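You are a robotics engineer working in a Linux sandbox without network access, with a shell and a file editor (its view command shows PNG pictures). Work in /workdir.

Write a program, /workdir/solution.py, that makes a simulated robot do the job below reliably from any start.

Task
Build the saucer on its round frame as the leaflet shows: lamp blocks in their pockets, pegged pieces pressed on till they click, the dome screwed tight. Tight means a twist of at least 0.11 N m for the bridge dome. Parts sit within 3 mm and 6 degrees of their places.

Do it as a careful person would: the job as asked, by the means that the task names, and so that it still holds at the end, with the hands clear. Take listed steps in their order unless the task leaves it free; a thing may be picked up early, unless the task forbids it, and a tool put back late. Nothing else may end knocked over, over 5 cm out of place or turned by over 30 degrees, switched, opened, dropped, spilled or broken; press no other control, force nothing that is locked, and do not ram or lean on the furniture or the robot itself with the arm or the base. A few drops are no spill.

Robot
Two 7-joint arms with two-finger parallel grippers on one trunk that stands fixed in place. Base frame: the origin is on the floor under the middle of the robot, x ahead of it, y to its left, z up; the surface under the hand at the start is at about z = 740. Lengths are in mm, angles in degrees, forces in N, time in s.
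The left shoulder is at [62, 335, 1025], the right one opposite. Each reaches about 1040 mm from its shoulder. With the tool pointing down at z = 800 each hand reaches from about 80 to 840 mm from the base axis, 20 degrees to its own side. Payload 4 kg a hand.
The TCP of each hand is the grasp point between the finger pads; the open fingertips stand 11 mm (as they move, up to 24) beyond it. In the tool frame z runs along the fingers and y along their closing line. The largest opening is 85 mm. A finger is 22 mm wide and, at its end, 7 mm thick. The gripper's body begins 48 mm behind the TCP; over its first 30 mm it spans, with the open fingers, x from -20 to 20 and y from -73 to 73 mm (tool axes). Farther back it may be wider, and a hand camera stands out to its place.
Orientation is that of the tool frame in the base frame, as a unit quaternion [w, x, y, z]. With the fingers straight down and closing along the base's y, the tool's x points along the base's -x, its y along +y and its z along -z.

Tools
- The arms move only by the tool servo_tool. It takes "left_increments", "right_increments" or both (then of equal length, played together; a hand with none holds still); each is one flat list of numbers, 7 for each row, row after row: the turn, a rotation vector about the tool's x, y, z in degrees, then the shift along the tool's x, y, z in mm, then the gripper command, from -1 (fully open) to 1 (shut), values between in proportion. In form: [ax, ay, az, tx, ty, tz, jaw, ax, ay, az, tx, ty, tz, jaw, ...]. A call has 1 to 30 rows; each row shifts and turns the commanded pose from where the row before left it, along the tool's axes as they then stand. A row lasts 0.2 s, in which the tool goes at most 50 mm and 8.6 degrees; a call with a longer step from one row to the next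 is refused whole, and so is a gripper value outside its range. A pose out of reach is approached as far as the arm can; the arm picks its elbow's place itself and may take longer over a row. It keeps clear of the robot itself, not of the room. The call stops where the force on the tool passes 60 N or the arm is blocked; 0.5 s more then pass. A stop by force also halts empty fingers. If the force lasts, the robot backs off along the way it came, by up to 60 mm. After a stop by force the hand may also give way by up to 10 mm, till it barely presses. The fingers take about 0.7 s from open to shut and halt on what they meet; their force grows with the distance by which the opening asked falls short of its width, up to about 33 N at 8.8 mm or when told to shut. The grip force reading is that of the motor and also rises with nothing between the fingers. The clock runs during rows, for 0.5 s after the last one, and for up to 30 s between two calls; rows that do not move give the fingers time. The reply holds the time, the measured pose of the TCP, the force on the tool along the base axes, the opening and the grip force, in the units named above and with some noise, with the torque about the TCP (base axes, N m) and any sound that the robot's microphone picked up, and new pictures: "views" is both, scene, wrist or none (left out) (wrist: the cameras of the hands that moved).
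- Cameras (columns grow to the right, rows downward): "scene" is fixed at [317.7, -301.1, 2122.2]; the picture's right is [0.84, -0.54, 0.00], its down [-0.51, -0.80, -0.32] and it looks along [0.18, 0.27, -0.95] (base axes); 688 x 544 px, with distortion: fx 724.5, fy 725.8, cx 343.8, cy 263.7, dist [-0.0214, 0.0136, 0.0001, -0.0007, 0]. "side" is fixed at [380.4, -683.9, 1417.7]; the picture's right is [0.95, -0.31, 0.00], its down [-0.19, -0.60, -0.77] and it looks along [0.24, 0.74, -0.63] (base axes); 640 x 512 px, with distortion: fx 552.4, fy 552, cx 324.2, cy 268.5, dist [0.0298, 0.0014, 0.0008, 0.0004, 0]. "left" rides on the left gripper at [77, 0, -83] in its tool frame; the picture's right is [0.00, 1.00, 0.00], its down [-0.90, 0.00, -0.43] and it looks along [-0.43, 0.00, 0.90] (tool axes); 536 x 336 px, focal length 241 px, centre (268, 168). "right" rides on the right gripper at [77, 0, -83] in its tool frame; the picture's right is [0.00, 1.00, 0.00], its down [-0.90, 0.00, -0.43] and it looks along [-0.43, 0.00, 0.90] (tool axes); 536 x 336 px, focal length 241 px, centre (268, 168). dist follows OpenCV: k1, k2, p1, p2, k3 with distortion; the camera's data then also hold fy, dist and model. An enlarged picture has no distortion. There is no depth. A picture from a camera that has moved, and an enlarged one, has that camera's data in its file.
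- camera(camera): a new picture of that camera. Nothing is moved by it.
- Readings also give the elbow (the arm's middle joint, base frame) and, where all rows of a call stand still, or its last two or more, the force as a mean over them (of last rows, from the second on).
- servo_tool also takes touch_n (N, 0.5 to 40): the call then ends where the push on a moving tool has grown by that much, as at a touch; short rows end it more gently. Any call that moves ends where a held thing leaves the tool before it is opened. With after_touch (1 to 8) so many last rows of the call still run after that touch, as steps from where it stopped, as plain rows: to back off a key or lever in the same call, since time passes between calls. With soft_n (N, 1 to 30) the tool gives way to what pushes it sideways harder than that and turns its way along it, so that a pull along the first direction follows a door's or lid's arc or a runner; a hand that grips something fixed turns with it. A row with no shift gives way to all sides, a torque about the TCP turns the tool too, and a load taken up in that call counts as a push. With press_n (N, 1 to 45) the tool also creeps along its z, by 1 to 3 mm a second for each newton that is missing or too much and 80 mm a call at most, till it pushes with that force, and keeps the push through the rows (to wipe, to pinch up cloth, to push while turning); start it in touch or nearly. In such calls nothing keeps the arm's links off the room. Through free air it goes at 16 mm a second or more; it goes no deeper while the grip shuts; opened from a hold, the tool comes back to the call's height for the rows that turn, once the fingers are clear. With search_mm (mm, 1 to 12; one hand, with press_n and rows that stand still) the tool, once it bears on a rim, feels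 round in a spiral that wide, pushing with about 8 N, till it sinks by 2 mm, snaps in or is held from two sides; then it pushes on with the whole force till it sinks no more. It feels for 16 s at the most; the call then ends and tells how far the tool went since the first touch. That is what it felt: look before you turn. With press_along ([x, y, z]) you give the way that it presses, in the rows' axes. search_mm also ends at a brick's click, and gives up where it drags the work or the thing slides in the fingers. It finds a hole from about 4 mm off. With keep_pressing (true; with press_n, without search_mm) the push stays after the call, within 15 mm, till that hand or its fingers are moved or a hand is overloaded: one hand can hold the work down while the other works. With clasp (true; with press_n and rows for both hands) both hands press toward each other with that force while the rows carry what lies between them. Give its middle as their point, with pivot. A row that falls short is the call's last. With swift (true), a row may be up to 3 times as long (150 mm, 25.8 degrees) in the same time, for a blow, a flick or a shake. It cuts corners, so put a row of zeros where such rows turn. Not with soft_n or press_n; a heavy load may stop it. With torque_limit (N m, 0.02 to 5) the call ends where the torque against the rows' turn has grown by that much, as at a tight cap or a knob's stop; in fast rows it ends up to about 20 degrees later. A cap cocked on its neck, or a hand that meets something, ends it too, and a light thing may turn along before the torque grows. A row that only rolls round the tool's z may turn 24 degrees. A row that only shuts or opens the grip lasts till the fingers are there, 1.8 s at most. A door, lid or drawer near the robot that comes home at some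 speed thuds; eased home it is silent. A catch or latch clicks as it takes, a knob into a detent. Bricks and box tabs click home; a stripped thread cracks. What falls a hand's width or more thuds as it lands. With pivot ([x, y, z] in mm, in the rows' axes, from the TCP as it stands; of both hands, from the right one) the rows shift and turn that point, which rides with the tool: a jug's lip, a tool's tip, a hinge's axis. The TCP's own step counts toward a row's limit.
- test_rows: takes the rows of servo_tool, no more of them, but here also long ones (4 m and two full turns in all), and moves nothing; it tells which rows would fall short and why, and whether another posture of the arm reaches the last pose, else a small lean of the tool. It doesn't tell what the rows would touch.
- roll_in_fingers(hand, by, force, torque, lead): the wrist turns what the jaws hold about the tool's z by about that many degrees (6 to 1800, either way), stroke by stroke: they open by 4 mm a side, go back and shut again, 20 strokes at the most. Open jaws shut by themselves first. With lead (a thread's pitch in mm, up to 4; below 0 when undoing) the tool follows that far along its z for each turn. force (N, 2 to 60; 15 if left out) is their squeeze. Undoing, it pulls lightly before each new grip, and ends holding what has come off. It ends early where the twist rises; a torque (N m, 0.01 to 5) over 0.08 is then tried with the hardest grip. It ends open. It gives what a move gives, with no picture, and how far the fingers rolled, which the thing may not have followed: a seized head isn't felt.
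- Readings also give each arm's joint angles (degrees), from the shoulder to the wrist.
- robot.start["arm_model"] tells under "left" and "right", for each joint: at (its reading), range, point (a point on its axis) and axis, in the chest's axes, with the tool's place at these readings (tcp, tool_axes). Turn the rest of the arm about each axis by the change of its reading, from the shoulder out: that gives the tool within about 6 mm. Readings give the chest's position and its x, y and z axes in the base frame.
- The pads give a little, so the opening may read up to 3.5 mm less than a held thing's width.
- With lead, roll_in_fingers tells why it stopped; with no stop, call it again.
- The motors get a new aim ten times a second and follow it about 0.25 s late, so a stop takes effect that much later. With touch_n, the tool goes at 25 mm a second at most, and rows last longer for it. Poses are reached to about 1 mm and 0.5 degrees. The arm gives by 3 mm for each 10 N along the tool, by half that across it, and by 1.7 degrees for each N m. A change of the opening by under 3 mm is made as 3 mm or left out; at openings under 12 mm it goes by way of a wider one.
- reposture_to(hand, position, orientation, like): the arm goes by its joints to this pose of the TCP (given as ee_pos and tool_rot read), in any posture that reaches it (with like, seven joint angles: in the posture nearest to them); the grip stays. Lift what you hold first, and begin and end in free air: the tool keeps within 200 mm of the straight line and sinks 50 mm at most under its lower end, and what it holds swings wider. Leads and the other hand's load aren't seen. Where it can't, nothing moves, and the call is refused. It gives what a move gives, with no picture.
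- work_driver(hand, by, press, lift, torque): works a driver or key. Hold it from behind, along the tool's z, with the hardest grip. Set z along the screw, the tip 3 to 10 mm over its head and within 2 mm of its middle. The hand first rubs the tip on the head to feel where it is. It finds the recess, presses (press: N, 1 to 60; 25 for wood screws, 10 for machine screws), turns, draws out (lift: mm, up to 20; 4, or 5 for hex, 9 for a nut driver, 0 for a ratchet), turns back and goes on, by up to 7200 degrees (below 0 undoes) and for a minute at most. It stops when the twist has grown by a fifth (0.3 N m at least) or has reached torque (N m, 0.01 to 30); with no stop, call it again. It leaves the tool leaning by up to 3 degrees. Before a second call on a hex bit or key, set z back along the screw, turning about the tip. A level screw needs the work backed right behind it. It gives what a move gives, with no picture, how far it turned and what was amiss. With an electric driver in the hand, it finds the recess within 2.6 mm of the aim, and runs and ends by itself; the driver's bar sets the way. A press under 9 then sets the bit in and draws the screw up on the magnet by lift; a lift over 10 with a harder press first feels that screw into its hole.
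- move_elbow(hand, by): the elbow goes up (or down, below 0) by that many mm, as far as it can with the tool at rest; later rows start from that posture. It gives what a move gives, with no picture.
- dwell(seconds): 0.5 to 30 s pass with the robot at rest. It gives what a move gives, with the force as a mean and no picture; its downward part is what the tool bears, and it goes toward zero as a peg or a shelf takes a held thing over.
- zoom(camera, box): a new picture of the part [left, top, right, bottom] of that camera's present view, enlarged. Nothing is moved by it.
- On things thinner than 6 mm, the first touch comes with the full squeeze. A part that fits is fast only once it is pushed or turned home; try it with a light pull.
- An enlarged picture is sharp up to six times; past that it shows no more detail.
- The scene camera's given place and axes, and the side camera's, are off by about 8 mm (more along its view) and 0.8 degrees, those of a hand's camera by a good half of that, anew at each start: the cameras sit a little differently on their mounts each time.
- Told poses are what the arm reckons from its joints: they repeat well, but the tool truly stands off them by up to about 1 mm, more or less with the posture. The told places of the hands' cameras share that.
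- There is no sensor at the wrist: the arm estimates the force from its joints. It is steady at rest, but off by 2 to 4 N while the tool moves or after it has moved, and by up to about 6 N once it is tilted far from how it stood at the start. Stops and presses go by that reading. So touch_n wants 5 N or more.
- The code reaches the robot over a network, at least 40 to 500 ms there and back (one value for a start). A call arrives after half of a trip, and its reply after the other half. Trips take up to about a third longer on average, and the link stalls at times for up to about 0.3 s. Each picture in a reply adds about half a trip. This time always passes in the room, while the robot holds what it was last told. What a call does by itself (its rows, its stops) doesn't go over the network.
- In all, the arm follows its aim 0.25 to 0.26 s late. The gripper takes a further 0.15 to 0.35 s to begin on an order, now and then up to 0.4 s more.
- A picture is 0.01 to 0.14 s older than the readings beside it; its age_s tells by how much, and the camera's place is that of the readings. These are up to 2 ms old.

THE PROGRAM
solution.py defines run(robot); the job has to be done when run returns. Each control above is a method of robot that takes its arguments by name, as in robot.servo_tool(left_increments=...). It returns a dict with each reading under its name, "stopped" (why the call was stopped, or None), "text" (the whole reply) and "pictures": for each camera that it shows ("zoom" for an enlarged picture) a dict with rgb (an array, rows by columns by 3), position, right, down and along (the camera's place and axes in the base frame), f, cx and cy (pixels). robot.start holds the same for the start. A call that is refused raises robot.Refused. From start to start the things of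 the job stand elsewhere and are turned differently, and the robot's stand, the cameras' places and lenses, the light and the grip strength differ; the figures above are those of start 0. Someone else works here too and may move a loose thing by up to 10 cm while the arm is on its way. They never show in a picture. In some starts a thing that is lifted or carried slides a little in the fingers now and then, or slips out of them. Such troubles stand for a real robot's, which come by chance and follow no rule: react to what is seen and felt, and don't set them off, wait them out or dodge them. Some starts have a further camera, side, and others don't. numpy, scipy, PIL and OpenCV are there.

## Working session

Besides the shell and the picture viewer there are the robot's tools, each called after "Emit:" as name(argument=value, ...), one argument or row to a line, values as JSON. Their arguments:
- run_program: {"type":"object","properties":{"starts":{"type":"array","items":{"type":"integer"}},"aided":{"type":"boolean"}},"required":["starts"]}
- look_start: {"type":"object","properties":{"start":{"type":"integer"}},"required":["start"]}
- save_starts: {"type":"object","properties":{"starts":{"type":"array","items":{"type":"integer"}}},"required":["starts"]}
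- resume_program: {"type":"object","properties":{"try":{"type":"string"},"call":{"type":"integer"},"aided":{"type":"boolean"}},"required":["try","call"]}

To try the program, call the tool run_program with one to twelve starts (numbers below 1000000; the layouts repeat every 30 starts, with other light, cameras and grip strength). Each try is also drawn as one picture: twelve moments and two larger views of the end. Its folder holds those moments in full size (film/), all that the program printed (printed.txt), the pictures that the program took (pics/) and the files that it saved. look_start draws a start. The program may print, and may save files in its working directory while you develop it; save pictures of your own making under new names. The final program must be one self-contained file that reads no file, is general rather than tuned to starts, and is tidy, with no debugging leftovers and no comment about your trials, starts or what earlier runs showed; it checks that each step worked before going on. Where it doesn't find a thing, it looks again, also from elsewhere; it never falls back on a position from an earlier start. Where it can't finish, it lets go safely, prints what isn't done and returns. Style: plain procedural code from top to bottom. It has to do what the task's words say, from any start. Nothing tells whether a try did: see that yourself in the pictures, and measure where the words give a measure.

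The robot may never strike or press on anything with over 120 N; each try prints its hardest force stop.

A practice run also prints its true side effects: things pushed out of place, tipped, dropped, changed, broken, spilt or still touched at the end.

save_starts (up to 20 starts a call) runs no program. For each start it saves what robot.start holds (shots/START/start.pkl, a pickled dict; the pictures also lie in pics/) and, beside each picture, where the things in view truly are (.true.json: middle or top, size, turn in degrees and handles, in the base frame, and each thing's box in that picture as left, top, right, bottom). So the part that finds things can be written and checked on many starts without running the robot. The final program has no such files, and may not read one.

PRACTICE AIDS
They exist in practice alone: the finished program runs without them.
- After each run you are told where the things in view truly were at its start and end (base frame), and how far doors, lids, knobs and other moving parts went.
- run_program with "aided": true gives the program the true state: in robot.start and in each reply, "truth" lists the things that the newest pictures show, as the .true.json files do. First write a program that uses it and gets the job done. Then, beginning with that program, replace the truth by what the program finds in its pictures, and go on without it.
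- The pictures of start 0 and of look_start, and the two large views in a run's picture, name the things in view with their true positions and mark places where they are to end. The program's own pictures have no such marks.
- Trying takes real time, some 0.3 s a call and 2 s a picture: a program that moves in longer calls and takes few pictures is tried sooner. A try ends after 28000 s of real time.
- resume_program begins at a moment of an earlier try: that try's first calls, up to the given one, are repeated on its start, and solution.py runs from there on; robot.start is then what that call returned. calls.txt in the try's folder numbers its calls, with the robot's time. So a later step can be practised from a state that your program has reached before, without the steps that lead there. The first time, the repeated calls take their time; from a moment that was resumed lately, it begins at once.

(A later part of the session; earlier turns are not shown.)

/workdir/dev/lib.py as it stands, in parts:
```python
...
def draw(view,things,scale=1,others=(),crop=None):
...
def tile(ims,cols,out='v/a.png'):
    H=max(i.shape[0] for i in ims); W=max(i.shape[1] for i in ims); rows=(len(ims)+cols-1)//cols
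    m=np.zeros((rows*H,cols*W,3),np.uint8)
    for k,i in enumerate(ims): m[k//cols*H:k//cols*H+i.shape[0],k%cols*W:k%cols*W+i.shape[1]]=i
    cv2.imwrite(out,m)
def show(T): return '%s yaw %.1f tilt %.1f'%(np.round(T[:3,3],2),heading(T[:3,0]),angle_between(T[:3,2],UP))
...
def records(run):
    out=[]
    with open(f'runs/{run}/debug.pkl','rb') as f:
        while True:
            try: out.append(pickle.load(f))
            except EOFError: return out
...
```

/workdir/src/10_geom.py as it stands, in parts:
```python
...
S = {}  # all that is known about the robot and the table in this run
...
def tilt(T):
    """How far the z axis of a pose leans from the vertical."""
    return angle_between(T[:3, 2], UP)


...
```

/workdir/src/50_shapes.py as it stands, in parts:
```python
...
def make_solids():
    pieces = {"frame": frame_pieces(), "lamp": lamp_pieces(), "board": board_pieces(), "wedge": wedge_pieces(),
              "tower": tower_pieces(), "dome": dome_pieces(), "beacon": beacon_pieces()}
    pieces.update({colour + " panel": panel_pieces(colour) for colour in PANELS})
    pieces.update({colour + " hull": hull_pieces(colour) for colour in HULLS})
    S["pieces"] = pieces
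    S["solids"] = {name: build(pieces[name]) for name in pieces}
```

Emit:
run_program(
  starts=[0,2,11,18],
)

```text
start 0: the program ran to its end; ended at 876 s after 395 calls; force stops 0; side effects: none; picture: runs/018_start0/film.png
truly, at the start (base frame, mm): window lamp block middle [469.0, 439.0, 744.0], turned 80.0 degrees; window lamp block middle [466.0, -70.0, 744.0], turned 56.0 degrees; window lamp block middle [459.0, 154.0, 744.0], turned 37.0 degrees; window lamp block middle [498.0, 73.0, 756.0], turned -156.0 degrees; window lamp block middle [483.0, -9.0, 756.0], turned -59.0 degrees; window lamp block middle [517.0, 159.0, 756.0], turned -134.0 degrees; bridge tower middle [688.0, -330.0, 768.0], turned 158.0 degrees; red hatch deck panel middle [638.0, 274.0, 757.0], turned -126.0 degrees; yellow hatch deck panel middle [535.0, 413.0, 757.0], turned 178.0 degrees; blue hatch deck panel middle [790.0, 458.0, 757.0], turned 88.0 degrees; green hatch deck panel middle [642.0, 480.0, 757.0], turned 106.0 degrees; orange hatch deck panel middle [731.0, 270.0, 757.0], turned 8.0 degrees; black hatch deck panel middle [502.0, 271.0, 757.0], turned 73.0 degrees; purple band hull piece middle [774.0, -177.0, 764.0], turned 90.0 degrees; white band hull piece middle [539.0, -155.0, 764.0], turned 87.0 degrees; teal band hull piece middle [637.0, -155.0, 764.0], turned -22.0 degrees
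truly, at the end (base frame, mm): window lamp block middle [661.0, -34.0, 759.0], turned -6.0 degrees; window lamp block middle [466.0, -70.0, 744.0], turned 56.0 degrees; window lamp block middle [742.0, -1.0, 759.0], turned 50.0 degrees; window lamp block middle [661.0, 154.0, 759.0], turned -174.0 degrees; window lamp block middle [743.0, 120.0, 759.0], turned -50.0 degrees; window lamp block middle [587.0, 105.0, 759.0], turned -118.0 degrees; bridge tower middle [688.0, -330.0, 768.0], turned 158.0 degrees; red hatch deck panel middle [638.0, 274.0, 757.0], turned -126.0 degrees; yellow hatch deck panel middle [535.0, 413.0, 757.0], turned 178.0 degrees; blue hatch deck panel middle [790.0, 458.0, 757.0], turned 89.0 degrees; green hatch deck panel middle [642.0, 480.0, 757.0], turned 106.0 degrees; orange hatch deck panel middle [731.0, 270.0, 757.0], turned 8.0 degrees; black hatch deck panel middle [502.0, 271.0, 757.0], turned 73.0 degrees; purple band hull piece middle [774.0, -177.0, 764.0], turned 90.0 degrees; white band hull piece middle [540.0, -155.0, 764.0], turned 87.0 degrees; teal band hull piece middle [637.0, -155.0, 764.0], turned -22.0 degrees
ound green panel 0.88 [647.6, 477.11, 756.81] 0.7
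    found teal hull 0.84 [640.75, -154.44, 761.41] 0.78
    found purple hull 0.88 [771.66, -178.95, 763.47] 0.99
    found black panel 0.95 [501.69, 269.89, 758.16] 3.46
    found white hull 0.8 [539.41, -154.73, 764.56] 0.31
    found tower 0.88 [688.11, -329.57, 767.45] 0.6
    found board 0.9 [612.32, -289.54, 759.0] 0.42
    found dome 0.81 [771.23, -271.1, 756.87] 3.46
    found beacon 0.74 [792.97, -87.06, 756.74] 90.88
    found wedge 0.92 [529.33, -315.09, 773.57] 1.35
    inspect lamp right 0.84 [0.84, 0.84, 0.65, 0.5, 0.45, 0.43, 0.42, 0.39] [465.05, -69.23, 744.52] 86.41
    found lamp 0.71 [465.05, -69.23, 744.52] 90.0
    inspect lamp right 0.85 [0.85, 0.82, 0.68, 0.5, 0.44, 0.44, 0.44, 0.4] [464.91, -69.19, 743.95] 86.14
    sits 150.02 -14.97 105.35
lamp: no way to grip it was found
    inspect lamp right 0.84 [0.84, 0.84, 0.66, 0.49, 0.45, 0.44, 0.43, 0.39] [465.44, -69.02, 744.61] 86.82
    sits 149.3 -14.31 105.32
lamp: no way to grip it was found
    frame 0.71 [671.45, 60.76, 749.67] -0.14
    found yellow panel 0.9 [539.53, 412.79, 758.24] 1.34
    found blue panel 0.88 [795.87, 467.4, 751.24] 8.74
    found red panel 0.9 [636.89, 273.2, 759.09] 0.79
    found orange panel 0.87 [735.47, 272.79, 760.03] 1.16
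    found green panel 0.86 [647.25, 477.28, 757.21] 1.01
    found teal hull 0.84 [640.97, -154.27, 761.36] 0.77
    found purple hull 0.88 [772.07, -178.84, 762.96] 1.2
    found black panel 0.96 [501.58, 270.09, 758.33] 3.55
    found white hull 0.8 [539.41, -154.69, 764.85] 0.31
    found tower 0.88 [688.37, -329.43, 767.54] 0.48
    found board 0.89 [612.54, -289.47, 758.97] 0.39
    found dome 0.78 [771.57, -271.23, 756.7] 2.93
    found beacon 0.78 [792.8, -86.98, 756.72] 1.15
    found wedge 0.91 [529.56, -315.07, 773.32] 1.3
    inspect lamp right 0.79 [0.79, 0.79, 0.62, 0.47, 0.46, 0.39, 0.38, 0.38] [465.39, -68.99, 744.61] 86.74
    found lamp 0.73 [465.4, -68.98, 744.61] 90.0
    inspect lamp right 0.84 [0.84, 0.79, 0.66, 0.64, 0.48, 0.45, 0.42, 0.42] [465.35, -69.04, 744.33] 86.98
    sits 149.43 -14.6 105.37
lamp: no way to grip it was found
    inspect lamp right 0.83 [0.83, 0.8, 0.66, 0.49, 0.46, 0.44, 0.43, 0.39] [464.93, -69.23, 744.24] 86.31
    sits 150.03 -14.67 105.36
lamp: no way to grip it was found
Not done: lamp, board, yellow panel, blue panel, red panel, black panel, orange panel, green panel, teal hull, white hull, purple hull, wedge, tower, dome, beacon

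start 2: the program ran to its end; ended at 1328 s after 608 calls; force stops 0; side effects: none; picture: runs/018_start2/film.png
truly, at the start (base frame, mm): window lamp block middle [397.0, 69.0, 756.0], turned -179.0 degrees; window lamp block middle [369.0, -33.0, 746.0], turned -88.0 degrees; window lamp block middle [361.0, -159.0, 752.0], turned 18.0 degrees; window lamp block middle [367.0, -216.0, 744.0], turned -76.0 degrees; window lamp block middle [382.0, -105.0, 756.0], turned 43.0 degrees; window lamp block middle [360.0, 111.0, 752.0], turned -137.0 degrees; bridge tower middle [445.0, -381.0, 764.0], turned 99.0 degrees; red hatch deck panel middle [538.0, 274.0, 757.0], turned -126.0 degrees; yellow hatch deck panel middle [435.0, 413.0, 757.0], turned 178.0 degrees; blue hatch deck panel middle [703.0, 459.0, 756.0], turned -97.0 degrees; green hatch deck panel middle [553.0, 431.0, 757.0], turned 104.0 degrees; orange hatch deck panel middle [631.0, 270.0, 757.0], turned 8.0 degrees; black hatch deck panel middle [440.0, 270.0, 757.0], turned -53.0 degrees; purple band hull piece middle [669.0, -169.0, 764.0], turned -103.0 degrees; white band hull piece middle [439.0, -155.0, 764.0], turned 87.0 degrees; teal band hull piece middle [537.0, -155.0, 764.0], turned -22.0 degrees
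truly, at the end (base frame, mm): window lamp block middle [561.0, 153.0, 759.0], turned -174.0 degrees; window lamp block middle [643.0, 120.0, 759.0], turned -50.0 degrees; window lamp block middle [488.0, 15.0, 759.0], turned -62.0 degrees; window lamp block middle [561.0, -33.0, 759.0], turned 174.0 degrees; window lamp block middle [488.0, 105.0, 759.0], turned 62.0 degrees; window lamp block middle [643.0, 0.0, 759.0], turned 50.0 degrees; bridge tower middle [571.0, 60.0, 776.0], turned 9.0 degrees; red hatch deck panel middle [642.0, 122.0, 765.0], turned -90.0 degrees; yellow hatch deck panel middle [560.0, 148.0, 765.0], turned -90.0 degrees; blue hatch deck panel middle [492.0, 109.0, 766.0], turned -90.0 degrees; green hatch deck panel middle [492.0, 11.0, 766.0], turned -90.0 degrees; orange hatch deck panel middle [560.0, -28.0, 765.0], turned -90.0 degrees; black hatch deck panel middle [642.0, -2.0, 765.0], turned -90.0 degrees; purple band hull piece middle [586.0, 98.0, 772.0], turned -90.0 degrees; white band hull piece middle [527.0, 60.0, 772.0], turned -90.0 degrees; teal band hull piece middle [586.0, 22.0, 772.0], turned -90.0 degrees
2 0.82 [0.09, 0.01, -0.16] [-0.17, 0.25, -0.01]
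    held 53.2 0.87 [0.04, 0.04, -0.16] [-0.03, -0.03, 0.0]
    frame 0.88 [0.1, 0.39, -0.62] 0.24
    align 1.22 61.06 0.08
    held 53.2 0.84 [0.01, 0.0, 0.02] [-0.02, 0.06, 0.0]
    frame 0.87 [-0.26, -0.07, -0.34] 0.26
    align 0.78 48.89 0.14
    touch False [0.42, -0.03, 0.19] [0.3, -1.4, 3.4] [] 1118.7
    end [0.42, -0.03, 0.19]
    frame 0.86 [-0.07, 0.26, -0.04] 0.21
    placed 0.76
    sits 0.63 0.39 0.14
18 dome t 1123.3 cpu 67
    inspect dome right 0.8 [0.8, 0.78, 0.78, 0.78, 0.76, 0.74, 0.63, 0.57] [695.62, -280.08, 755.38] 1.44
    sits 361.86 -45.07 1.53
    pregrasp right 0 48 1.62 0.77 [-0.09, -0.31, 0.03]
    down None [0.55, 2.1, 1.21] [0.7, -0.9, 1.2]
    gap 31.9 32 [0.8, -0.8, 1.2]
    held 31.9 0.71 [-0.06, -0.13, -0.27] [0.13, -0.6, 0.0]
    held 31.9 0.74 [-0.06, 0.03, -0.09] [-0.09, -0.69, -0.0]
    frame 0.85 [0.1, 0.33, 0.28] 0.21
    align 0.65 23.42 0.62
    held 31.9 0.83 [-0.03, 0.05, -0.05] [-0.18, -0.31, -0.0]
    frame 0.85 [-0.06, -0.19, -0.22] 0.19
    align 0.51 12.36 0.22
    touch True [-0.19, 0.07, 4.16] [1.3, -1.4, 0.1] [] 1151.2
    end [-0.19, 0.07, 4.16]
    roll ['time: 1215.1', 'fingers rolled: 770.0', 'strokes: 5'] [570.9, 61.0, 821.7] 47.7
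    !! stopped roll_in_fingers the twist at the wrist rose to the torque asked for
    roll ['time: 1284.5', 'fingers rolled: 656.0', 'strokes: 6', 'stopped: the twist at the wrist rose to the torque asked for'] [570.8, 60.9, 819.6] 48.1
    frame 0.84 [0.25, -0.16, -0.03] 0.3
    placed 0.92
    sits 0.08 0.36 0.18
19 beacon t 1289.2 cpu 68
    inspect beacon right 0.78 [0.78, 0.78, 0.57, 0.54, 0.51, 0.48, 0.48, 0.47] [759.29, -91.11, 745.47] 0.29
    sits 180.22 -52.05 0.0
    pregrasp right 5 29.6 4.79 0.87 [0.1, 0.01, 0.04]
    down None [-0.57, -0.36, -0.89] [0.3, -1.0, 0.2]
    gap 13.1 13.6 [0.6, -0.8, -0.3]
    held 13.1 0.73 [0.09, -0.06, -0.03] [0.01, 0.01, 0.0]
    held 13.1 0.74 [0.09, -0.01, 0.1] [-0.0, -0.02, -0.0]
    frame 0.82 [-0.17, -0.36, -0.22] 0.37
    align 0.68 23.15 0.12
    held 13.1 0.68 [-0.03, 0.04, 0.02] [0.01, -0.01, 0.0]
    frame 0.79 [-0.03, 0.11, -0.14] 0.4
    align 0.19 12.82 0.1
    touch True [-0.43, -0.1, 6.92] [-0.3, -1.3, 1.3] [] 1312.4
    press ['the right tool went since the first touch: [-0.2, -0.1, -6.3]', 'heard: snap'] [-0.3, -1.5, 1.3] 13.1 1316.0
    end [-0.53, -0.2, 0.62]
    frame 0.83 [0.09, -0.07, 0.19] 0.39
    placed 0.92
    sits 0.41 0.37 0.48
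The saucer is built.

start 11: the program ran to its end; ended at 1258 s after 598 calls; force stops 0; side effects: none; picture: runs/018_start11/film.png
truly, at the start (base frame, mm): window lamp block middle [369.0, 52.0, 746.0], turned 95.0 degrees; window lamp block middle [405.0, 97.0, 756.0], turned -121.0 degrees; window lamp block middle [406.0, 31.0, 756.0], turned 0.0 degrees; window lamp block middle [403.0, -43.0, 756.0], turned 83.0 degrees; window lamp block middle [368.0, -40.0, 752.0], turned -147.0 degrees; window lamp block middle [371.0, -82.0, 753.0], turned -166.0 degrees; bridge tower middle [518.0, -423.0, 765.0], turned 93.0 degrees; red hatch deck panel middle [538.0, 224.0, 757.0], turned -126.0 degrees; yellow hatch deck panel middle [405.0, 360.0, 757.0], turned 77.0 degrees; blue hatch deck panel middle [671.0, 380.0, 757.0], turned 55.0 degrees; green hatch deck panel middle [535.0, 397.0, 757.0], turned -159.0 degrees; orange hatch deck panel middle [674.0, 246.0, 757.0], turned 66.0 degrees; black hatch deck panel middle [440.0, 220.0, 757.0], turned -53.0 degrees; purple band hull piece middle [637.0, -205.0, 764.0], turned -155.0 degrees; white band hull piece middle [401.0, -189.0, 764.0], turned 137.0 degrees; teal band hull piece middle [537.0, -205.0, 764.0], turned -22.0 degrees
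truly, at the end (base frame, mm): window lamp block middle [643.0, -50.0, 759.0], turned 50.0 degrees; window lamp block middle [561.0, 104.0, 759.0], turned -174.0 degrees; window lamp block middle [487.0, 54.0, 759.0], turned 62.0 degrees; window lamp block middle [642.0, 71.0, 759.0], turned -50.0 degrees; window lamp block middle [560.0, -84.0, 759.0], turned 174.0 degrees; window lamp block middle [487.0, -35.0, 759.0], turned 118.0 degrees; bridge tower middle [570.0, 11.0, 776.0], turned 3.0 degrees; red hatch deck panel middle [641.0, 72.0, 765.0], turned -90.0 degrees; yellow hatch deck panel middle [559.0, 98.0, 766.0], turned -90.0 degrees; blue hatch deck panel middle [491.0, 58.0, 765.0], turned -90.0 degrees; green hatch deck panel middle [492.0, -39.0, 766.0], turned -90.0 degrees; orange hatch deck panel middle [560.0, -78.0, 765.0], turned -90.0 degrees; black hatch deck panel middle [641.0, -51.0, 765.0], turned -90.0 degrees; purple band hull piece middle [585.0, 49.0, 772.0], turned -90.0 degrees; white band hull piece middle [527.0, 10.0, 772.0], turned -90.0 degrees; teal band hull piece middle [586.0, -28.0, 772.0], turned -90.0 degrees
 0.83, 0.75, 0.74, 0.73, 0.71, 0.56, 0.54] [747.29, -304.61, 745.66] 0.84
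    sits 360.75 -55.07 0.0
    pregrasp right 0 48 0.16 0.89 [0.19, 0.06, 0.23]
    down None [0.43, 0.21, -0.06] [-0.5, -1.2, 0.9]
    gap 31.5 32 [-0.4, -1.3, 1.0]
    held 31.5 0.78 [-0.37, 0.0, -0.33] [-0.15, -0.23, -0.0]
    held 31.5 0.84 [0.08, 0.06, -0.02] [0.02, -0.17, 0.0]
    frame 0.85 [0.06, -0.4, 0.03] 0.22
    align 0.6 24.48 0.51
    held 31.5 0.82 [-0.04, -0.01, 0.02] [0.0, -0.02, 0.0]
    frame 0.84 [-0.03, 0.35, -0.23] 0.22
    align 0.48 12.36 0.24
    touch True [-0.16, 0.48, 3.86] [0.3, 0.4, 1.0] [] 1047.0
    end [-0.16, 0.48, 3.86]
    roll ['time: 1108.8', 'fingers rolled: 790.0', 'strokes: 5'] [570.4, 10.2, 823.2] 47.1
    !! stopped roll_in_fingers the twist at the wrist rose to the torque asked for
    roll ['time: 1176.4', 'fingers rolled: 656.0', 'strokes: 6', 'stopped: the twist at the wrist rose to the torque asked for'] [570.7, 9.7, 820.6] 47.1
    frame 0.82 [-0.01, -0.16, 0.21] 0.28
    placed 0.85
    sits 0.07 0.42 0.08
19 beacon t 1181.0 cpu 75
    inspect beacon right 0.83 [0.83, 0.83, 0.58, 0.56, 0.56, 0.52, 0.51, 0.49] [708.33, -209.46, 746.41] 0.76
    sits 224.49 -51.27 0.0
    detour [('right', 13.6, 15.0, [469.0, -128.0, 749.0], 0)]
    pregrasp right 15.0 29.6 0.11 0.92 [-0.06, 0.09, -0.0]
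    down None [0.34, 0.26, -1.15] [-1.0, -0.5, 1.6]
    gap 13.7 13.6 [-1.0, -0.5, 1.6]
    held 13.7 0.86 [-0.23, -0.0, 0.02] [0.02, 0.05, -0.0]
    held 13.7 0.82 [-0.08, -0.01, 0.04] [0.02, -0.03, -0.0]
    lowered None [-0.01, -0.49, 1.76] [-2.2, -0.4, 6.0] 0.05 0.0
    inspect beacon right 0.73 [0.73, 0.73, 0.52, 0.5, 0.49, 0.47, 0.46, 0.45] [467.59, -129.75, 755.14] 1.78
    sits 237.4 -42.58 0.0
    pregrasp right 0 29.6 0.11 0.93 [0.47, 0.44, 0.08]
    down None [0.19, -0.09, -0.59] [-0.8, -1.6, 0.8]
    gap 13.3 13.6 [-0.8, -1.6, 0.7]
    held 13.3 0.88 [-0.57, 0.07, -0.3] [0.04, 0.02, 0.0]
    held 13.3 0.87 [-0.01, 0.01, -0.04] [0.01, -0.06, 0.0]
    frame 0.78 [0.05, 0.21, -0.06] 0.21
    align 0.72 22.53 0.36
    held 13.3 0.87 [0.04, -0.02, -0.02] [-0.01, -0.02, -0.0]
    frame 0.79 [0.28, 0.2, 0.24] 0.25
    align 0.54 12.03 0.14
    touch True [-0.39, 0.61, 5.44] [-0.2, -1.2, 3.7] [] 1241.8
    press ['the right tool went since the first touch: [0.0, 0.0, -7.8]', 'heard: snap'] [-0.9, -2.1, 2.4] 13.3 1245.4
    end [-0.39, 0.71, -2.56]
    frame 0.82 [-0.15, -0.12, -0.26] 0.12
    placed 0.95
    sits 0.12 0.17 0.32
The saucer is built.

start 18: the program ran to its end; ended at 1108 s after 444 calls; force stops 0; side effects: none; picture: runs/018_start18/film.png
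truly, at the start (base frame, mm): window lamp block middle [356.0, 65.0, 756.0], turned 0.0 degrees; window lamp block middle [376.0, 23.0, 756.0], turned 131.0 degrees; window lamp block middle [333.0, 26.0, 756.0], turned 26.0 degrees; window lamp block middle [319.0, -70.0, 752.0], turned 19.0 degrees; window lamp block middle [361.0, -26.0, 756.0], turned -157.0 degrees; window lamp block middle [319.0, -126.0, 752.0], turned -38.0 degrees; bridge tower middle [545.0, -390.0, 768.0], turned -90.0 degrees; red hatch deck panel middle [488.0, 174.0, 757.0], turned -126.0 degrees; yellow hatch deck panel middle [347.0, 321.0, 757.0], turned -156.0 degrees; blue hatch deck panel middle [672.0, 326.0, 754.0], turned 75.0 degrees; green hatch deck panel middle [486.0, 318.0, 757.0], turned 64.0 degrees; orange hatch deck panel middle [634.0, 185.0, 757.0], turned 18.0 degrees; black hatch deck panel middle [390.0, 170.0, 757.0], turned -53.0 degrees; purple band hull piece middle [610.0, -236.0, 764.0], turned -156.0 degrees; white band hull piece middle [317.0, -378.0, 761.0], turned -85.0 degrees; teal band hull piece middle [404.0, -242.0, 764.0], turned 156.0 degrees
truly, at the end (base frame, mm): window lamp block middle [437.0, 4.0, 759.0], turned 62.0 degrees; window lamp block middle [510.0, 54.0, 759.0], turned -174.0 degrees; window lamp block middle [511.0, -134.0, 759.0], turned 174.0 degrees; window lamp block middle [592.0, 21.0, 759.0], turned -50.0 degrees; window lamp block middle [382.0, 68.0, 754.0], turned 90.0 degrees; window lamp block middle [592.0, -100.0, 759.0], turned 51.0 degrees; bridge tower middle [545.0, -390.0, 768.0], turned -90.0 degrees; red hatch deck panel middle [488.0, 174.0, 757.0], turned -126.0 degrees; yellow hatch deck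 panel middle [346.0, 321.0, 757.0], turned -155.0 degrees; blue hatch deck panel middle [672.0, 326.0, 754.0], turned 76.0 degrees; green hatch deck panel middle [486.0, 318.0, 757.0], turned 64.0 degrees; orange hatch deck panel middle [634.0, 185.0, 757.0], turned 18.0 degrees; black hatch deck panel middle [390.0, 170.0, 757.0], turned -53.0 degrees; purple band hull piece middle [610.0, -236.0, 764.0], turned -156.0 degrees; white band hull piece middle [317.0, -378.0, 761.0], turned -84.0 degrees; teal band hull piece middle [404.0, -242.0, 764.0], turned 156.0 degrees
 -0.09] [0.04, -0.05, -0.05]
    held 23.9 0.78 [-0.3, 0.0, -0.11] [0.01, 0.3, -0.02]
    lowered None [-0.36, -0.57, 0.61] [-1.7, -3.3, 2.1] 59.76 120.0
    reposture_to left
    inspect lamp left 0.85 [0.85, 0.82, 0.69, 0.68, 0.58, 0.53, 0.48, 0.45] [381.33, 69.04, 755.5] 86.13
    sits 162.23 -3.21 93.43
    detour [('left', 24, 18.0, [383.0, 69.0, 752.0], 25)]
    pregrasp left 18.0 40 0.26 0.67 [-0.33, -0.18, -0.02]
    down None [-0.8, -0.39, -1.94] [0.2, 0.0, 0.5]
    gap 23.9 24 [0.3, 0.1, 0.5]
    held 23.9 0.47 [-0.82, 0.03, -0.3] [0.01, -0.13, -0.01]
    held 23.9 0.76 [-0.24, 0.01, -0.1] [0.01, 0.77, -0.02]
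    lowered None [0.54, -0.5, 0.3] [-2.4, -0.9, 3.3] 64.36 25.0
    reposture_to left
    inspect lamp left 0.89 [0.89, 0.89, 0.55, 0.53, 0.51, 0.48, 0.47, 0.46] [382.42, 68.9, 757.09] 179.29
    sits 161.36 -1.62 180.0
    detour [('left', 24, 22.5, [380.0, 69.0, 760.0], 120)]
    pregrasp left 22.5 40 0.11 0.91 [0.23, 0.23, -0.07]
    down None [-0.29, 0.54, -0.11] [-0.5, -1.1, 1.1]
    gap 23.9 24 [-0.4, -1.1, 1.2]
    held 23.9 0.54 [-0.76, 0.0, -0.26] [0.06, 0.05, -0.08]
    held 23.9 0.79 [-0.26, 0.0, -0.1] [0.07, 0.36, -0.1]
    lowered None [0.01, 0.21, 0.45] [-3.1, -1.6, 2.0] 59.59 120.0
    reposture_to left
    inspect lamp left 0.83 [0.83, 0.83, 0.69, 0.66, 0.54, 0.49, 0.47, 0.45] [381.96, 69.74, 755.67] 86.73
    sits 162.32 -3.02 93.33
    detour [('left', 24, 18.0, [382.0, 69.0, 752.0], 25)]
    pregrasp left 18.0 40 0.36 0.69 [-0.4, -0.3, -0.04]
    down None [-0.58, -1.16, -0.03] [-0.6, -0.9, 1.9]
    gap 23.9 24 [-0.1, -1.0, 2.2]
    held 23.9 0.43 [0.03, 0.02, 0.02] [-0.1, -0.03, 0.13]
    held 23.9 0.78 [-0.37, 0.04, -0.09] [0.01, 0.71, -0.02]
    lowered None [-0.28, -0.6, 1.18] [-0.9, -3.9, 4.7] 64.32 25.0
    reposture_to left
    inspect lamp left 0.93 [0.93, 0.93, 0.6, 0.6, 0.53, 0.52, 0.49, 0.44] [381.48, 69.55, 756.51] 179.44
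    sits 162.29 -2.19 180.0
    detour [('left', 24, 22.5, [380.0, 69.0, 760.0], 120)]
    pregrasp left 22.5 40 0.16 0.93 [-0.06, 0.23, 0.02]
    down None [-0.11, -0.4, -0.77] [0.3, -0.4, 1.3]
    gap 23.9 24 [0.4, -1.1, 1.3]
    held 23.9 0.55 [-0.13, 0.0, -0.01] [0.02, -0.05, -0.03]
    held 23.9 0.81 [-0.11, 0.0, -0.08] [0.01, 0.73, -0.01]
    lowered None [-0.33, -0.87, 0.11] [-2.0, -1.1, 1.9] 59.32 120.0
    reposture_to left
Not done: lamp, board, yellow panel, blue panel, red panel, black panel, orange panel, green panel, teal hull, white hull, purple hull, wedge, tower, dome, beacon
```

```bash
cd /workdir; cat > dev/sum.sh <<'E'
#!/bin/bash
# summary of runs: troubles, detours and the last line
for r in /workdir/runs/$1*; do echo "== $(basename $r) $(grep -E '^[0-9]+ .* t ' $r/printed.txt | tail -1)"; grep -nE '^[a-zA-Z]|!!|detour|Traceback' $r/printed.txt | grep -v 'rose to the torque' | cut -c1-${2:-170} | head -${3:-30}; done
E
chmod +x dev/sum.sh; dev/sum.sh 018
```

```text
== 018_start0 5 lamp t 508.8 cpu 44
87:    detour [('left', 12.4, 15.0, [522.0, -28.0, 754.0], 90)]
96:    detour [('right', 24, 18.0, [523.0, -24.0, 752.0], 25)]
124:    detour [('left', 24, 32.0, [530.0, -26.0, 754.0], 90)]
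133:    detour [('right', 24, 18.0, [523.0, -24.0, 752.0], 25)]
161:lamp: no way to grip it was found
164:lamp: no way to grip it was found
184:lamp: no way to grip it was found
187:lamp: no way to grip it was found
208:lamp: no way to grip it was found
211:lamp: no way to grip it was found
231:lamp: no way to grip it was found
234:lamp: no way to grip it was found
254:lamp: no way to grip it was found
257:lamp: no way to grip it was found
258:Not done: lamp, board, yellow panel, blue panel, red panel, black panel, orange panel, green panel, teal hull, white hull, purple hull, wedge, tower, dome, beacon
== 018_start11 19 beacon t 1181.0 cpu 75
51:    detour [('left', 24, 18.0, [423.0, 96.0, 749.0], 0)]
211:blue panel: it has slid too far in the fingers
235:red panel: it is no longer where it was
442:    detour [('right', 13.6, 15.0, [469.0, -128.0, 749.0], 0)]
467:The saucer is built.
== 018_start18 5 lamp t 537.2 cpu 43
70:    detour [('left', 24, 22.5, [382.0, 65.0, 760.0], 120)]
79:    detour [('right', 24, 22.5, [431.0, 96.0, 760.0], 120)]
127:    detour [('right', 24, 18.0, [353.0, 20.0, 752.0], 25)]
154:    detour [('left', 24, 22.5, [382.0, 69.0, 752.0], 25)]
165:    detour [('left', 24, 22.5, [380.0, 69.0, 760.0], 120)]
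175:    detour [('left', 24, 18.0, [383.0, 69.0, 752.0], 25)]
185:    detour [('left', 24, 22.5, [380.0, 69.0, 760.0], 120)]
195:    detour [('left', 24, 22.5, [383.0, 69.0, 752.0], 25)]
205:    detour [('left', 24, 22.5, [380.0, 69.0, 760.0], 120)]
215:    detour [('left', 24, 18.0, [383.0, 69.0, 752.0], 25)]
225:    detour [('left', 24, 22.5, [380.0, 69.0, 760.0], 120)]
235:    detour [('left', 24, 18.0, [382.0, 69.0, 752.0], 25)]
245:    detour [('left', 24, 22.5, [380.0, 69.0, 760.0], 120)]
253:Not done: lamp, board, yellow panel, blue panel, red panel, black panel, orange panel, green panel, teal hull, white hull, purple hull, wedge, tower, dome, beacon
== 018_start2 19 beacon t 1289.2 cpu 68
35:    detour [('right', 24, 15.0, [425.0, -33.0, 749.0], 0)]
138:    detour [('right', 24, 32.0, [423.0, -43.0, 751.0], 20)]
375:    detour [('right', 27.5, 12.0, [392.0, -156.0, 887.0], 51), ('left', 26, 10, [509.0, -200.0, 749.0], 0)]
463:The saucer is built.
```

View /workdir/runs/018_start2/film.png

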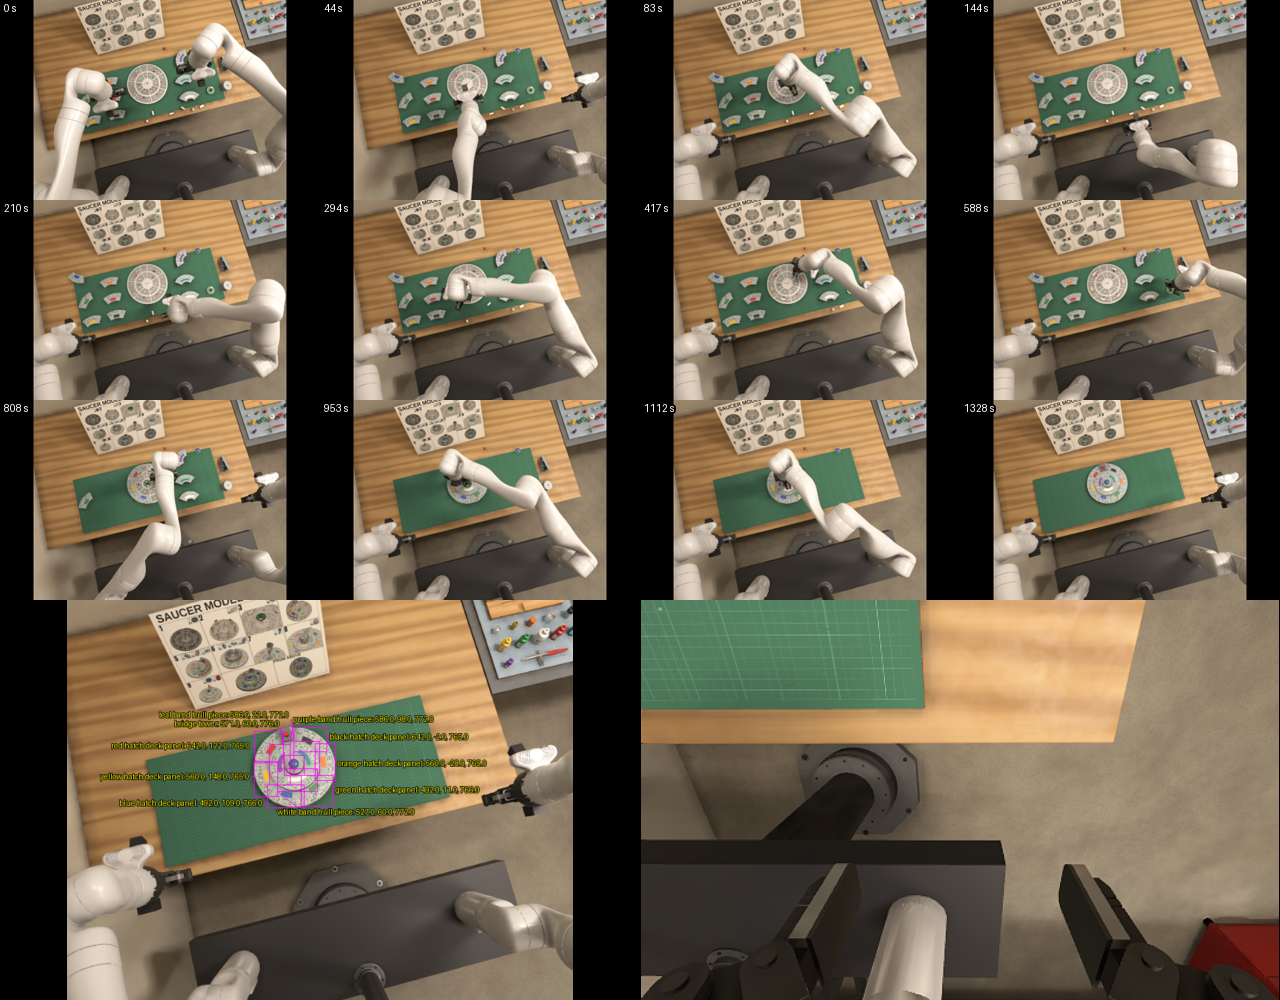

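```bash
cd /workdir && sed -n 17,36p runs/018_start18/printed.txt | cut -c1-150; echo ...; sed -n 66,90p runs/018_start18/printed.txt | cut -c1-150; echo ...;  sed -n 124,166p runs/018_start18/printed.txt | cut -c1-150; cd dev; cat > t24.py <<'E'
exec(open('lib.py').read())
make_solids()
R=records('018_start18')
ims=[]
for i,r in enumerate(R):
    if r[0]=='inspect' and r[1]=='lamp':
        S['mount']=r[-1]['mount']
        if tilt(r[3][0][1])>10 or tilt(max(r[3],key=lambda e:e[0])[1])>10:
          p=max(r[3],key=lambda e:e[0])[1]
          print(i,show(p))
          if len(ims)<24:
            for v in r[2]: ims.append(draw(v,[(S['solids']['lamp'],p)],1,crop=(260,220)))
tile(ims,6)
E
python3 t24.py
```

```text
    inspect wedge right 0.73 [0.73, 0.73, 0.7, 0.48, 0.46, 0.43, 0.4, 0.39] [440.59, -512.15, 758.09] 126.77
    found wedge 0.52 [440.56, -512.15, 758.02] 126.67
    inspect lamp right 0.89 [0.89, 0.88, 0.55, 0.5, 0.5, 0.48, 0.48, 0.47] [375.48, 23.88, 755.97] 4.27
    found lamp 0.81 [375.48, 23.88, 755.96] 0.0
    inspect lamp right 0.93 [0.92, 0.92, 0.62, 0.61, 0.61, 0.58, 0.57, 0.47] [355.09, 65.41, 755.43] 0.13
    found lamp 0.77 [355.09, 65.4, 755.42] 0.0
    inspect lamp right 0.9 [0.9, 0.9, 0.62, 0.56, 0.48, 0.47, 0.42, 0.41] [360.44, -25.66, 756.14] 0.28
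    found lamp 0.76 [360.44, -25.66, 756.14] 0.0
    inspect lamp right 0.84 [0.84, 0.71, 0.55, 0.52, 0.51, 0.5, 0.5, 0.47] [318.79, -125.24, 751.65] 37.8
    found lamp 0.67 [318.79, -125.24, 751.65] 37.8
    inspect lamp right 0.91 [0.9, 0.9, 0.68, 0.59, 0.5, 0.5, 0.48, 0.44] [332.27, 26.35, 755.99] 0.33
    found lamp 0.66 [332.27, 26.35, 756.0] 0.3
    inspect lamp right 0.86 [0.86, 0.61, 0.58, 0.51, 0.51, 0.48, 0.48, 0.43] [318.33, -70.42, 750.97] 32.17
    found lamp 0.56 [318.33, -70.42, 750.96] 32.19
0 lamp t 192.5 cpu 29
    inspect lamp right 0.9 [0.9, 0.89, 0.7, 0.54, 0.52, 0.49, 0.48, 0.45] [375.4, 23.69, 756.0] 0.34
    sits 137.71 -2.78 55.3
    pregrasp left 0 25 0.26 0.97 [-0.44, 0.19, 0.14]
    down None [0.0, 1.58, 0.32] [1.2, 1.2, 0.3]
    gap 8.7 9 [1.3, 1.1, 0.2]
...
    sits 0.81 -0.01 0.1
2 lamp t 266.3 cpu 32
    inspect lamp left 0.89 [0.89, 0.89, 0.68, 0.67, 0.59, 0.5, 0.49, 0.44] [360.11, -25.36, 756.54] 179.41
    sits 235.67 -2.59 180.0
    detour [('left', 24, 22.5, [382.0, 65.0, 760.0], 120)]
    pregrasp left 22.5 40 0.23 0.94 [0.16, 0.1, -0.02]
    down None [-0.36, 0.56, 0.53] [-0.9, -0.3, 1.7]
    gap 23.9 24 [-0.6, -0.4, -0.4]
    held 23.9 0.78 [0.06, 0.0, 0.02] [-0.08, -0.28, 0.1]
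    held 23.9 0.75 [-0.27, -0.0, 0.04] [-0.03, -0.25, 0.04]
    lowered None [0.56, -0.65, 0.51] [-2.2, -2.2, -0.2] 60.54 120.0
    inspect lamp left 0.87 [0.87, 0.7, 0.59, 0.58, 0.56, 0.56, 0.51, 0.44] [332.29, 26.76, 756.6] 178.34
    sits 259.4 -2.54 179.18
    detour [('right', 24, 22.5, [431.0, 96.0, 760.0], 120)]
    pregrasp right 22.5 40 1.72 0.93 [0.57, -0.48, -0.12]
    down None [-0.01, -0.4, -0.73] [-0.7, 1.7, -0.5]
    gap 23.9 24 [-0.8, 1.5, -0.2]
    held 23.9 0.65 [-0.3, 0.0, -0.1] [0.17, -0.14, -0.19]
    held 23.9 0.78 [-0.12, 0.0, -0.04] [0.1, 0.44, -0.15]
    lowered None [0.19, 0.5, 0.58] [0.2, 1.1, 4.1] 59.69 120.0
    inspect lamp right 0.86 [0.86, 0.61, 0.55, 0.52, 0.52, 0.48, 0.48, 0.42] [318.31, -70.21, 750.45] 31.9
    sits 287.72 -8.68 72.62
    move_elbow right
    pregrasp left 0 25 31.95 0.96 [-0.12, -0.1, 0.09]
    down None [0.31, 1.48, -0.06] [-3.2, -2.1, 1.6]
...
4 lamp t 456.0 cpu 40
    inspect lamp left 0.86 [0.86, 0.86, 0.69, 0.68, 0.49, 0.47, 0.46, 0.46] [431.94, 98.31, 755.08] 86.84
    sits 243.89 -4.12 101.62
    detour [('right', 24, 18.0, [353.0, 20.0, 752.0], 25)]
    pregrasp right 18.0 40 0.57 0.65 [-0.17, -0.5, -0.09]
    down None [0.14, 0.33, -1.08] [-0.6, 1.6, 0.2]
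    gap 23.9 24 [-0.7, 1.5, 0.4]
    held 23.9 0.59 [-0.2, 0.08, 0.01] [0.0, 0.5, 0.04]
    held 23.9 0.85 [0.02, -0.0, -0.01] [-0.05, 0.81, 0.08]
    lowered None [-0.3, 0.07, 0.93] [-0.2, -1.7, 2.5] 63.69 25.0
    inspect lamp right 0.9 [0.9, 0.9, 0.67, 0.55, 0.54, 0.5, 0.47, 0.42] [351.61, 20.65, 755.24] 0.52
    sits 220.01 -3.96 65.71
    pregrasp right 0 25 0.51 0.95 [-0.2, -0.12, 0.08]
    down None [-0.47, 0.46, -0.89] [0.3, 0.5, -0.1]
    gap 9.1 9 [0.5, 0.7, -0.2]
    held 9.1 0.83 [0.09, -0.11, -0.02] [-0.05, -0.23, 0.11]
    held 9.1 0.48 [0.02, 0.01, -0.02] [-0.05, -0.2, 0.04]
    frame 0.82 [0.53, -0.33, -0.33] -0.11
    align 1.45 18.04 0.66
    held 9.1 0.47 [-0.04, 0.0, -0.0] [-0.04, -0.03, 0.04]
    frame 0.83 [-0.15, 0.07, -0.11] -0.12
    align 0.71 8.14 0.21
    touch False [-0.17, 0.56, -1.16] [-1.5, 2.6, 3.2] [] 531.2
    end [-0.17, 0.56, -1.16]
    frame 0.8 [0.04, 0.17, -0.06] -0.12
    placed 0.96
    sits 0.22 -0.34 0.22
5 lamp t 537.2 cpu 43
    inspect lamp right 0.88 [0.88, 0.87, 0.62, 0.62, 0.47, 0.39, 0.33, 0.3] [383.36, 66.56, 753.64] 89.86
    sits 158.84 -5.06 94.43
    detour [('left', 24, 22.5, [382.0, 69.0, 752.0], 25)]
    move_elbow right
    pregrasp left 22.5 40 0.16 0.68 [0.37, 0.82, 0.17]
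    down None [-1.34, -0.46, 0.82] [0.3, -0.4, 1.1]
    gap 23.9 24 [0.6, -0.4, 1.1]
    held 23.9 0.66 [-1.0, 0.06, -0.28] [0.03, 0.41, -0.03]
    held 23.9 0.85 [0.03, -0.01, -0.05] [0.03, 0.87, -0.04]
    lowered None [-0.02, 0.27, -0.69] [-2.2, -1.5, 0.9] 63.72 25.0
    reposture_to left
    inspect lamp left 0.92 [0.92, 0.92, 0.61, 0.55, 0.5, 0.47, 0.43, 0.43] [380.61, 70.23, 756.49] 179.31
    sits 163.23 -2.22 180.0
    detour [('left', 24, 22.5, [380.0, 69.0, 760.0], 120)]
    pregrasp left 22.5 40 0.36 0.94 [-0.07, 0.14, 0.01]
36 [ 322.67 -124.89  746.99] yaw 141.7 tilt 37.8
38 [321.7  -70.3  745.92] yaw -161.3 tilt 32.2
55 [360.3  -25.43 762.61] yaw -157.5 tilt 179.4
59 [332.24  26.79 762.67] yaw 26.3 tilt 178.3
63 [321.65 -70.06 745.39] yaw -161.5 tilt 31.9
71 [ 322.47 -125.05  746.41] yaw 141.5 tilt 36.8
79 [437.05 101.54 754.65] yaw -59.6 tilt 86.8
91 [386.55  71.72 753.72] yaw 150.1 tilt 89.9
95 [380.44  70.04 762.55] yaw 89.8 tilt 179.3
99 [387.57  69.09 755.05] yaw -90.3 tilt 86.0
103 [382.11  69.49 762.75] yaw 89.3 tilt 179.4
107 [388.91  69.29 755.35] yaw -90.4 tilt 95.9
111 [380.83  69.34 763.14] yaw -90.2 tilt 179.4
115 [387.38  69.19 754.99] yaw -90.4 tilt 86.1
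119 [382.24  68.68 763.15] yaw 89.6 tilt 179.3
123 [388.02  69.54 755.42] yaw 90.0 tilt 86.7
127 [381.33  69.32 762.57] yaw 89.7 tilt 179.4
```

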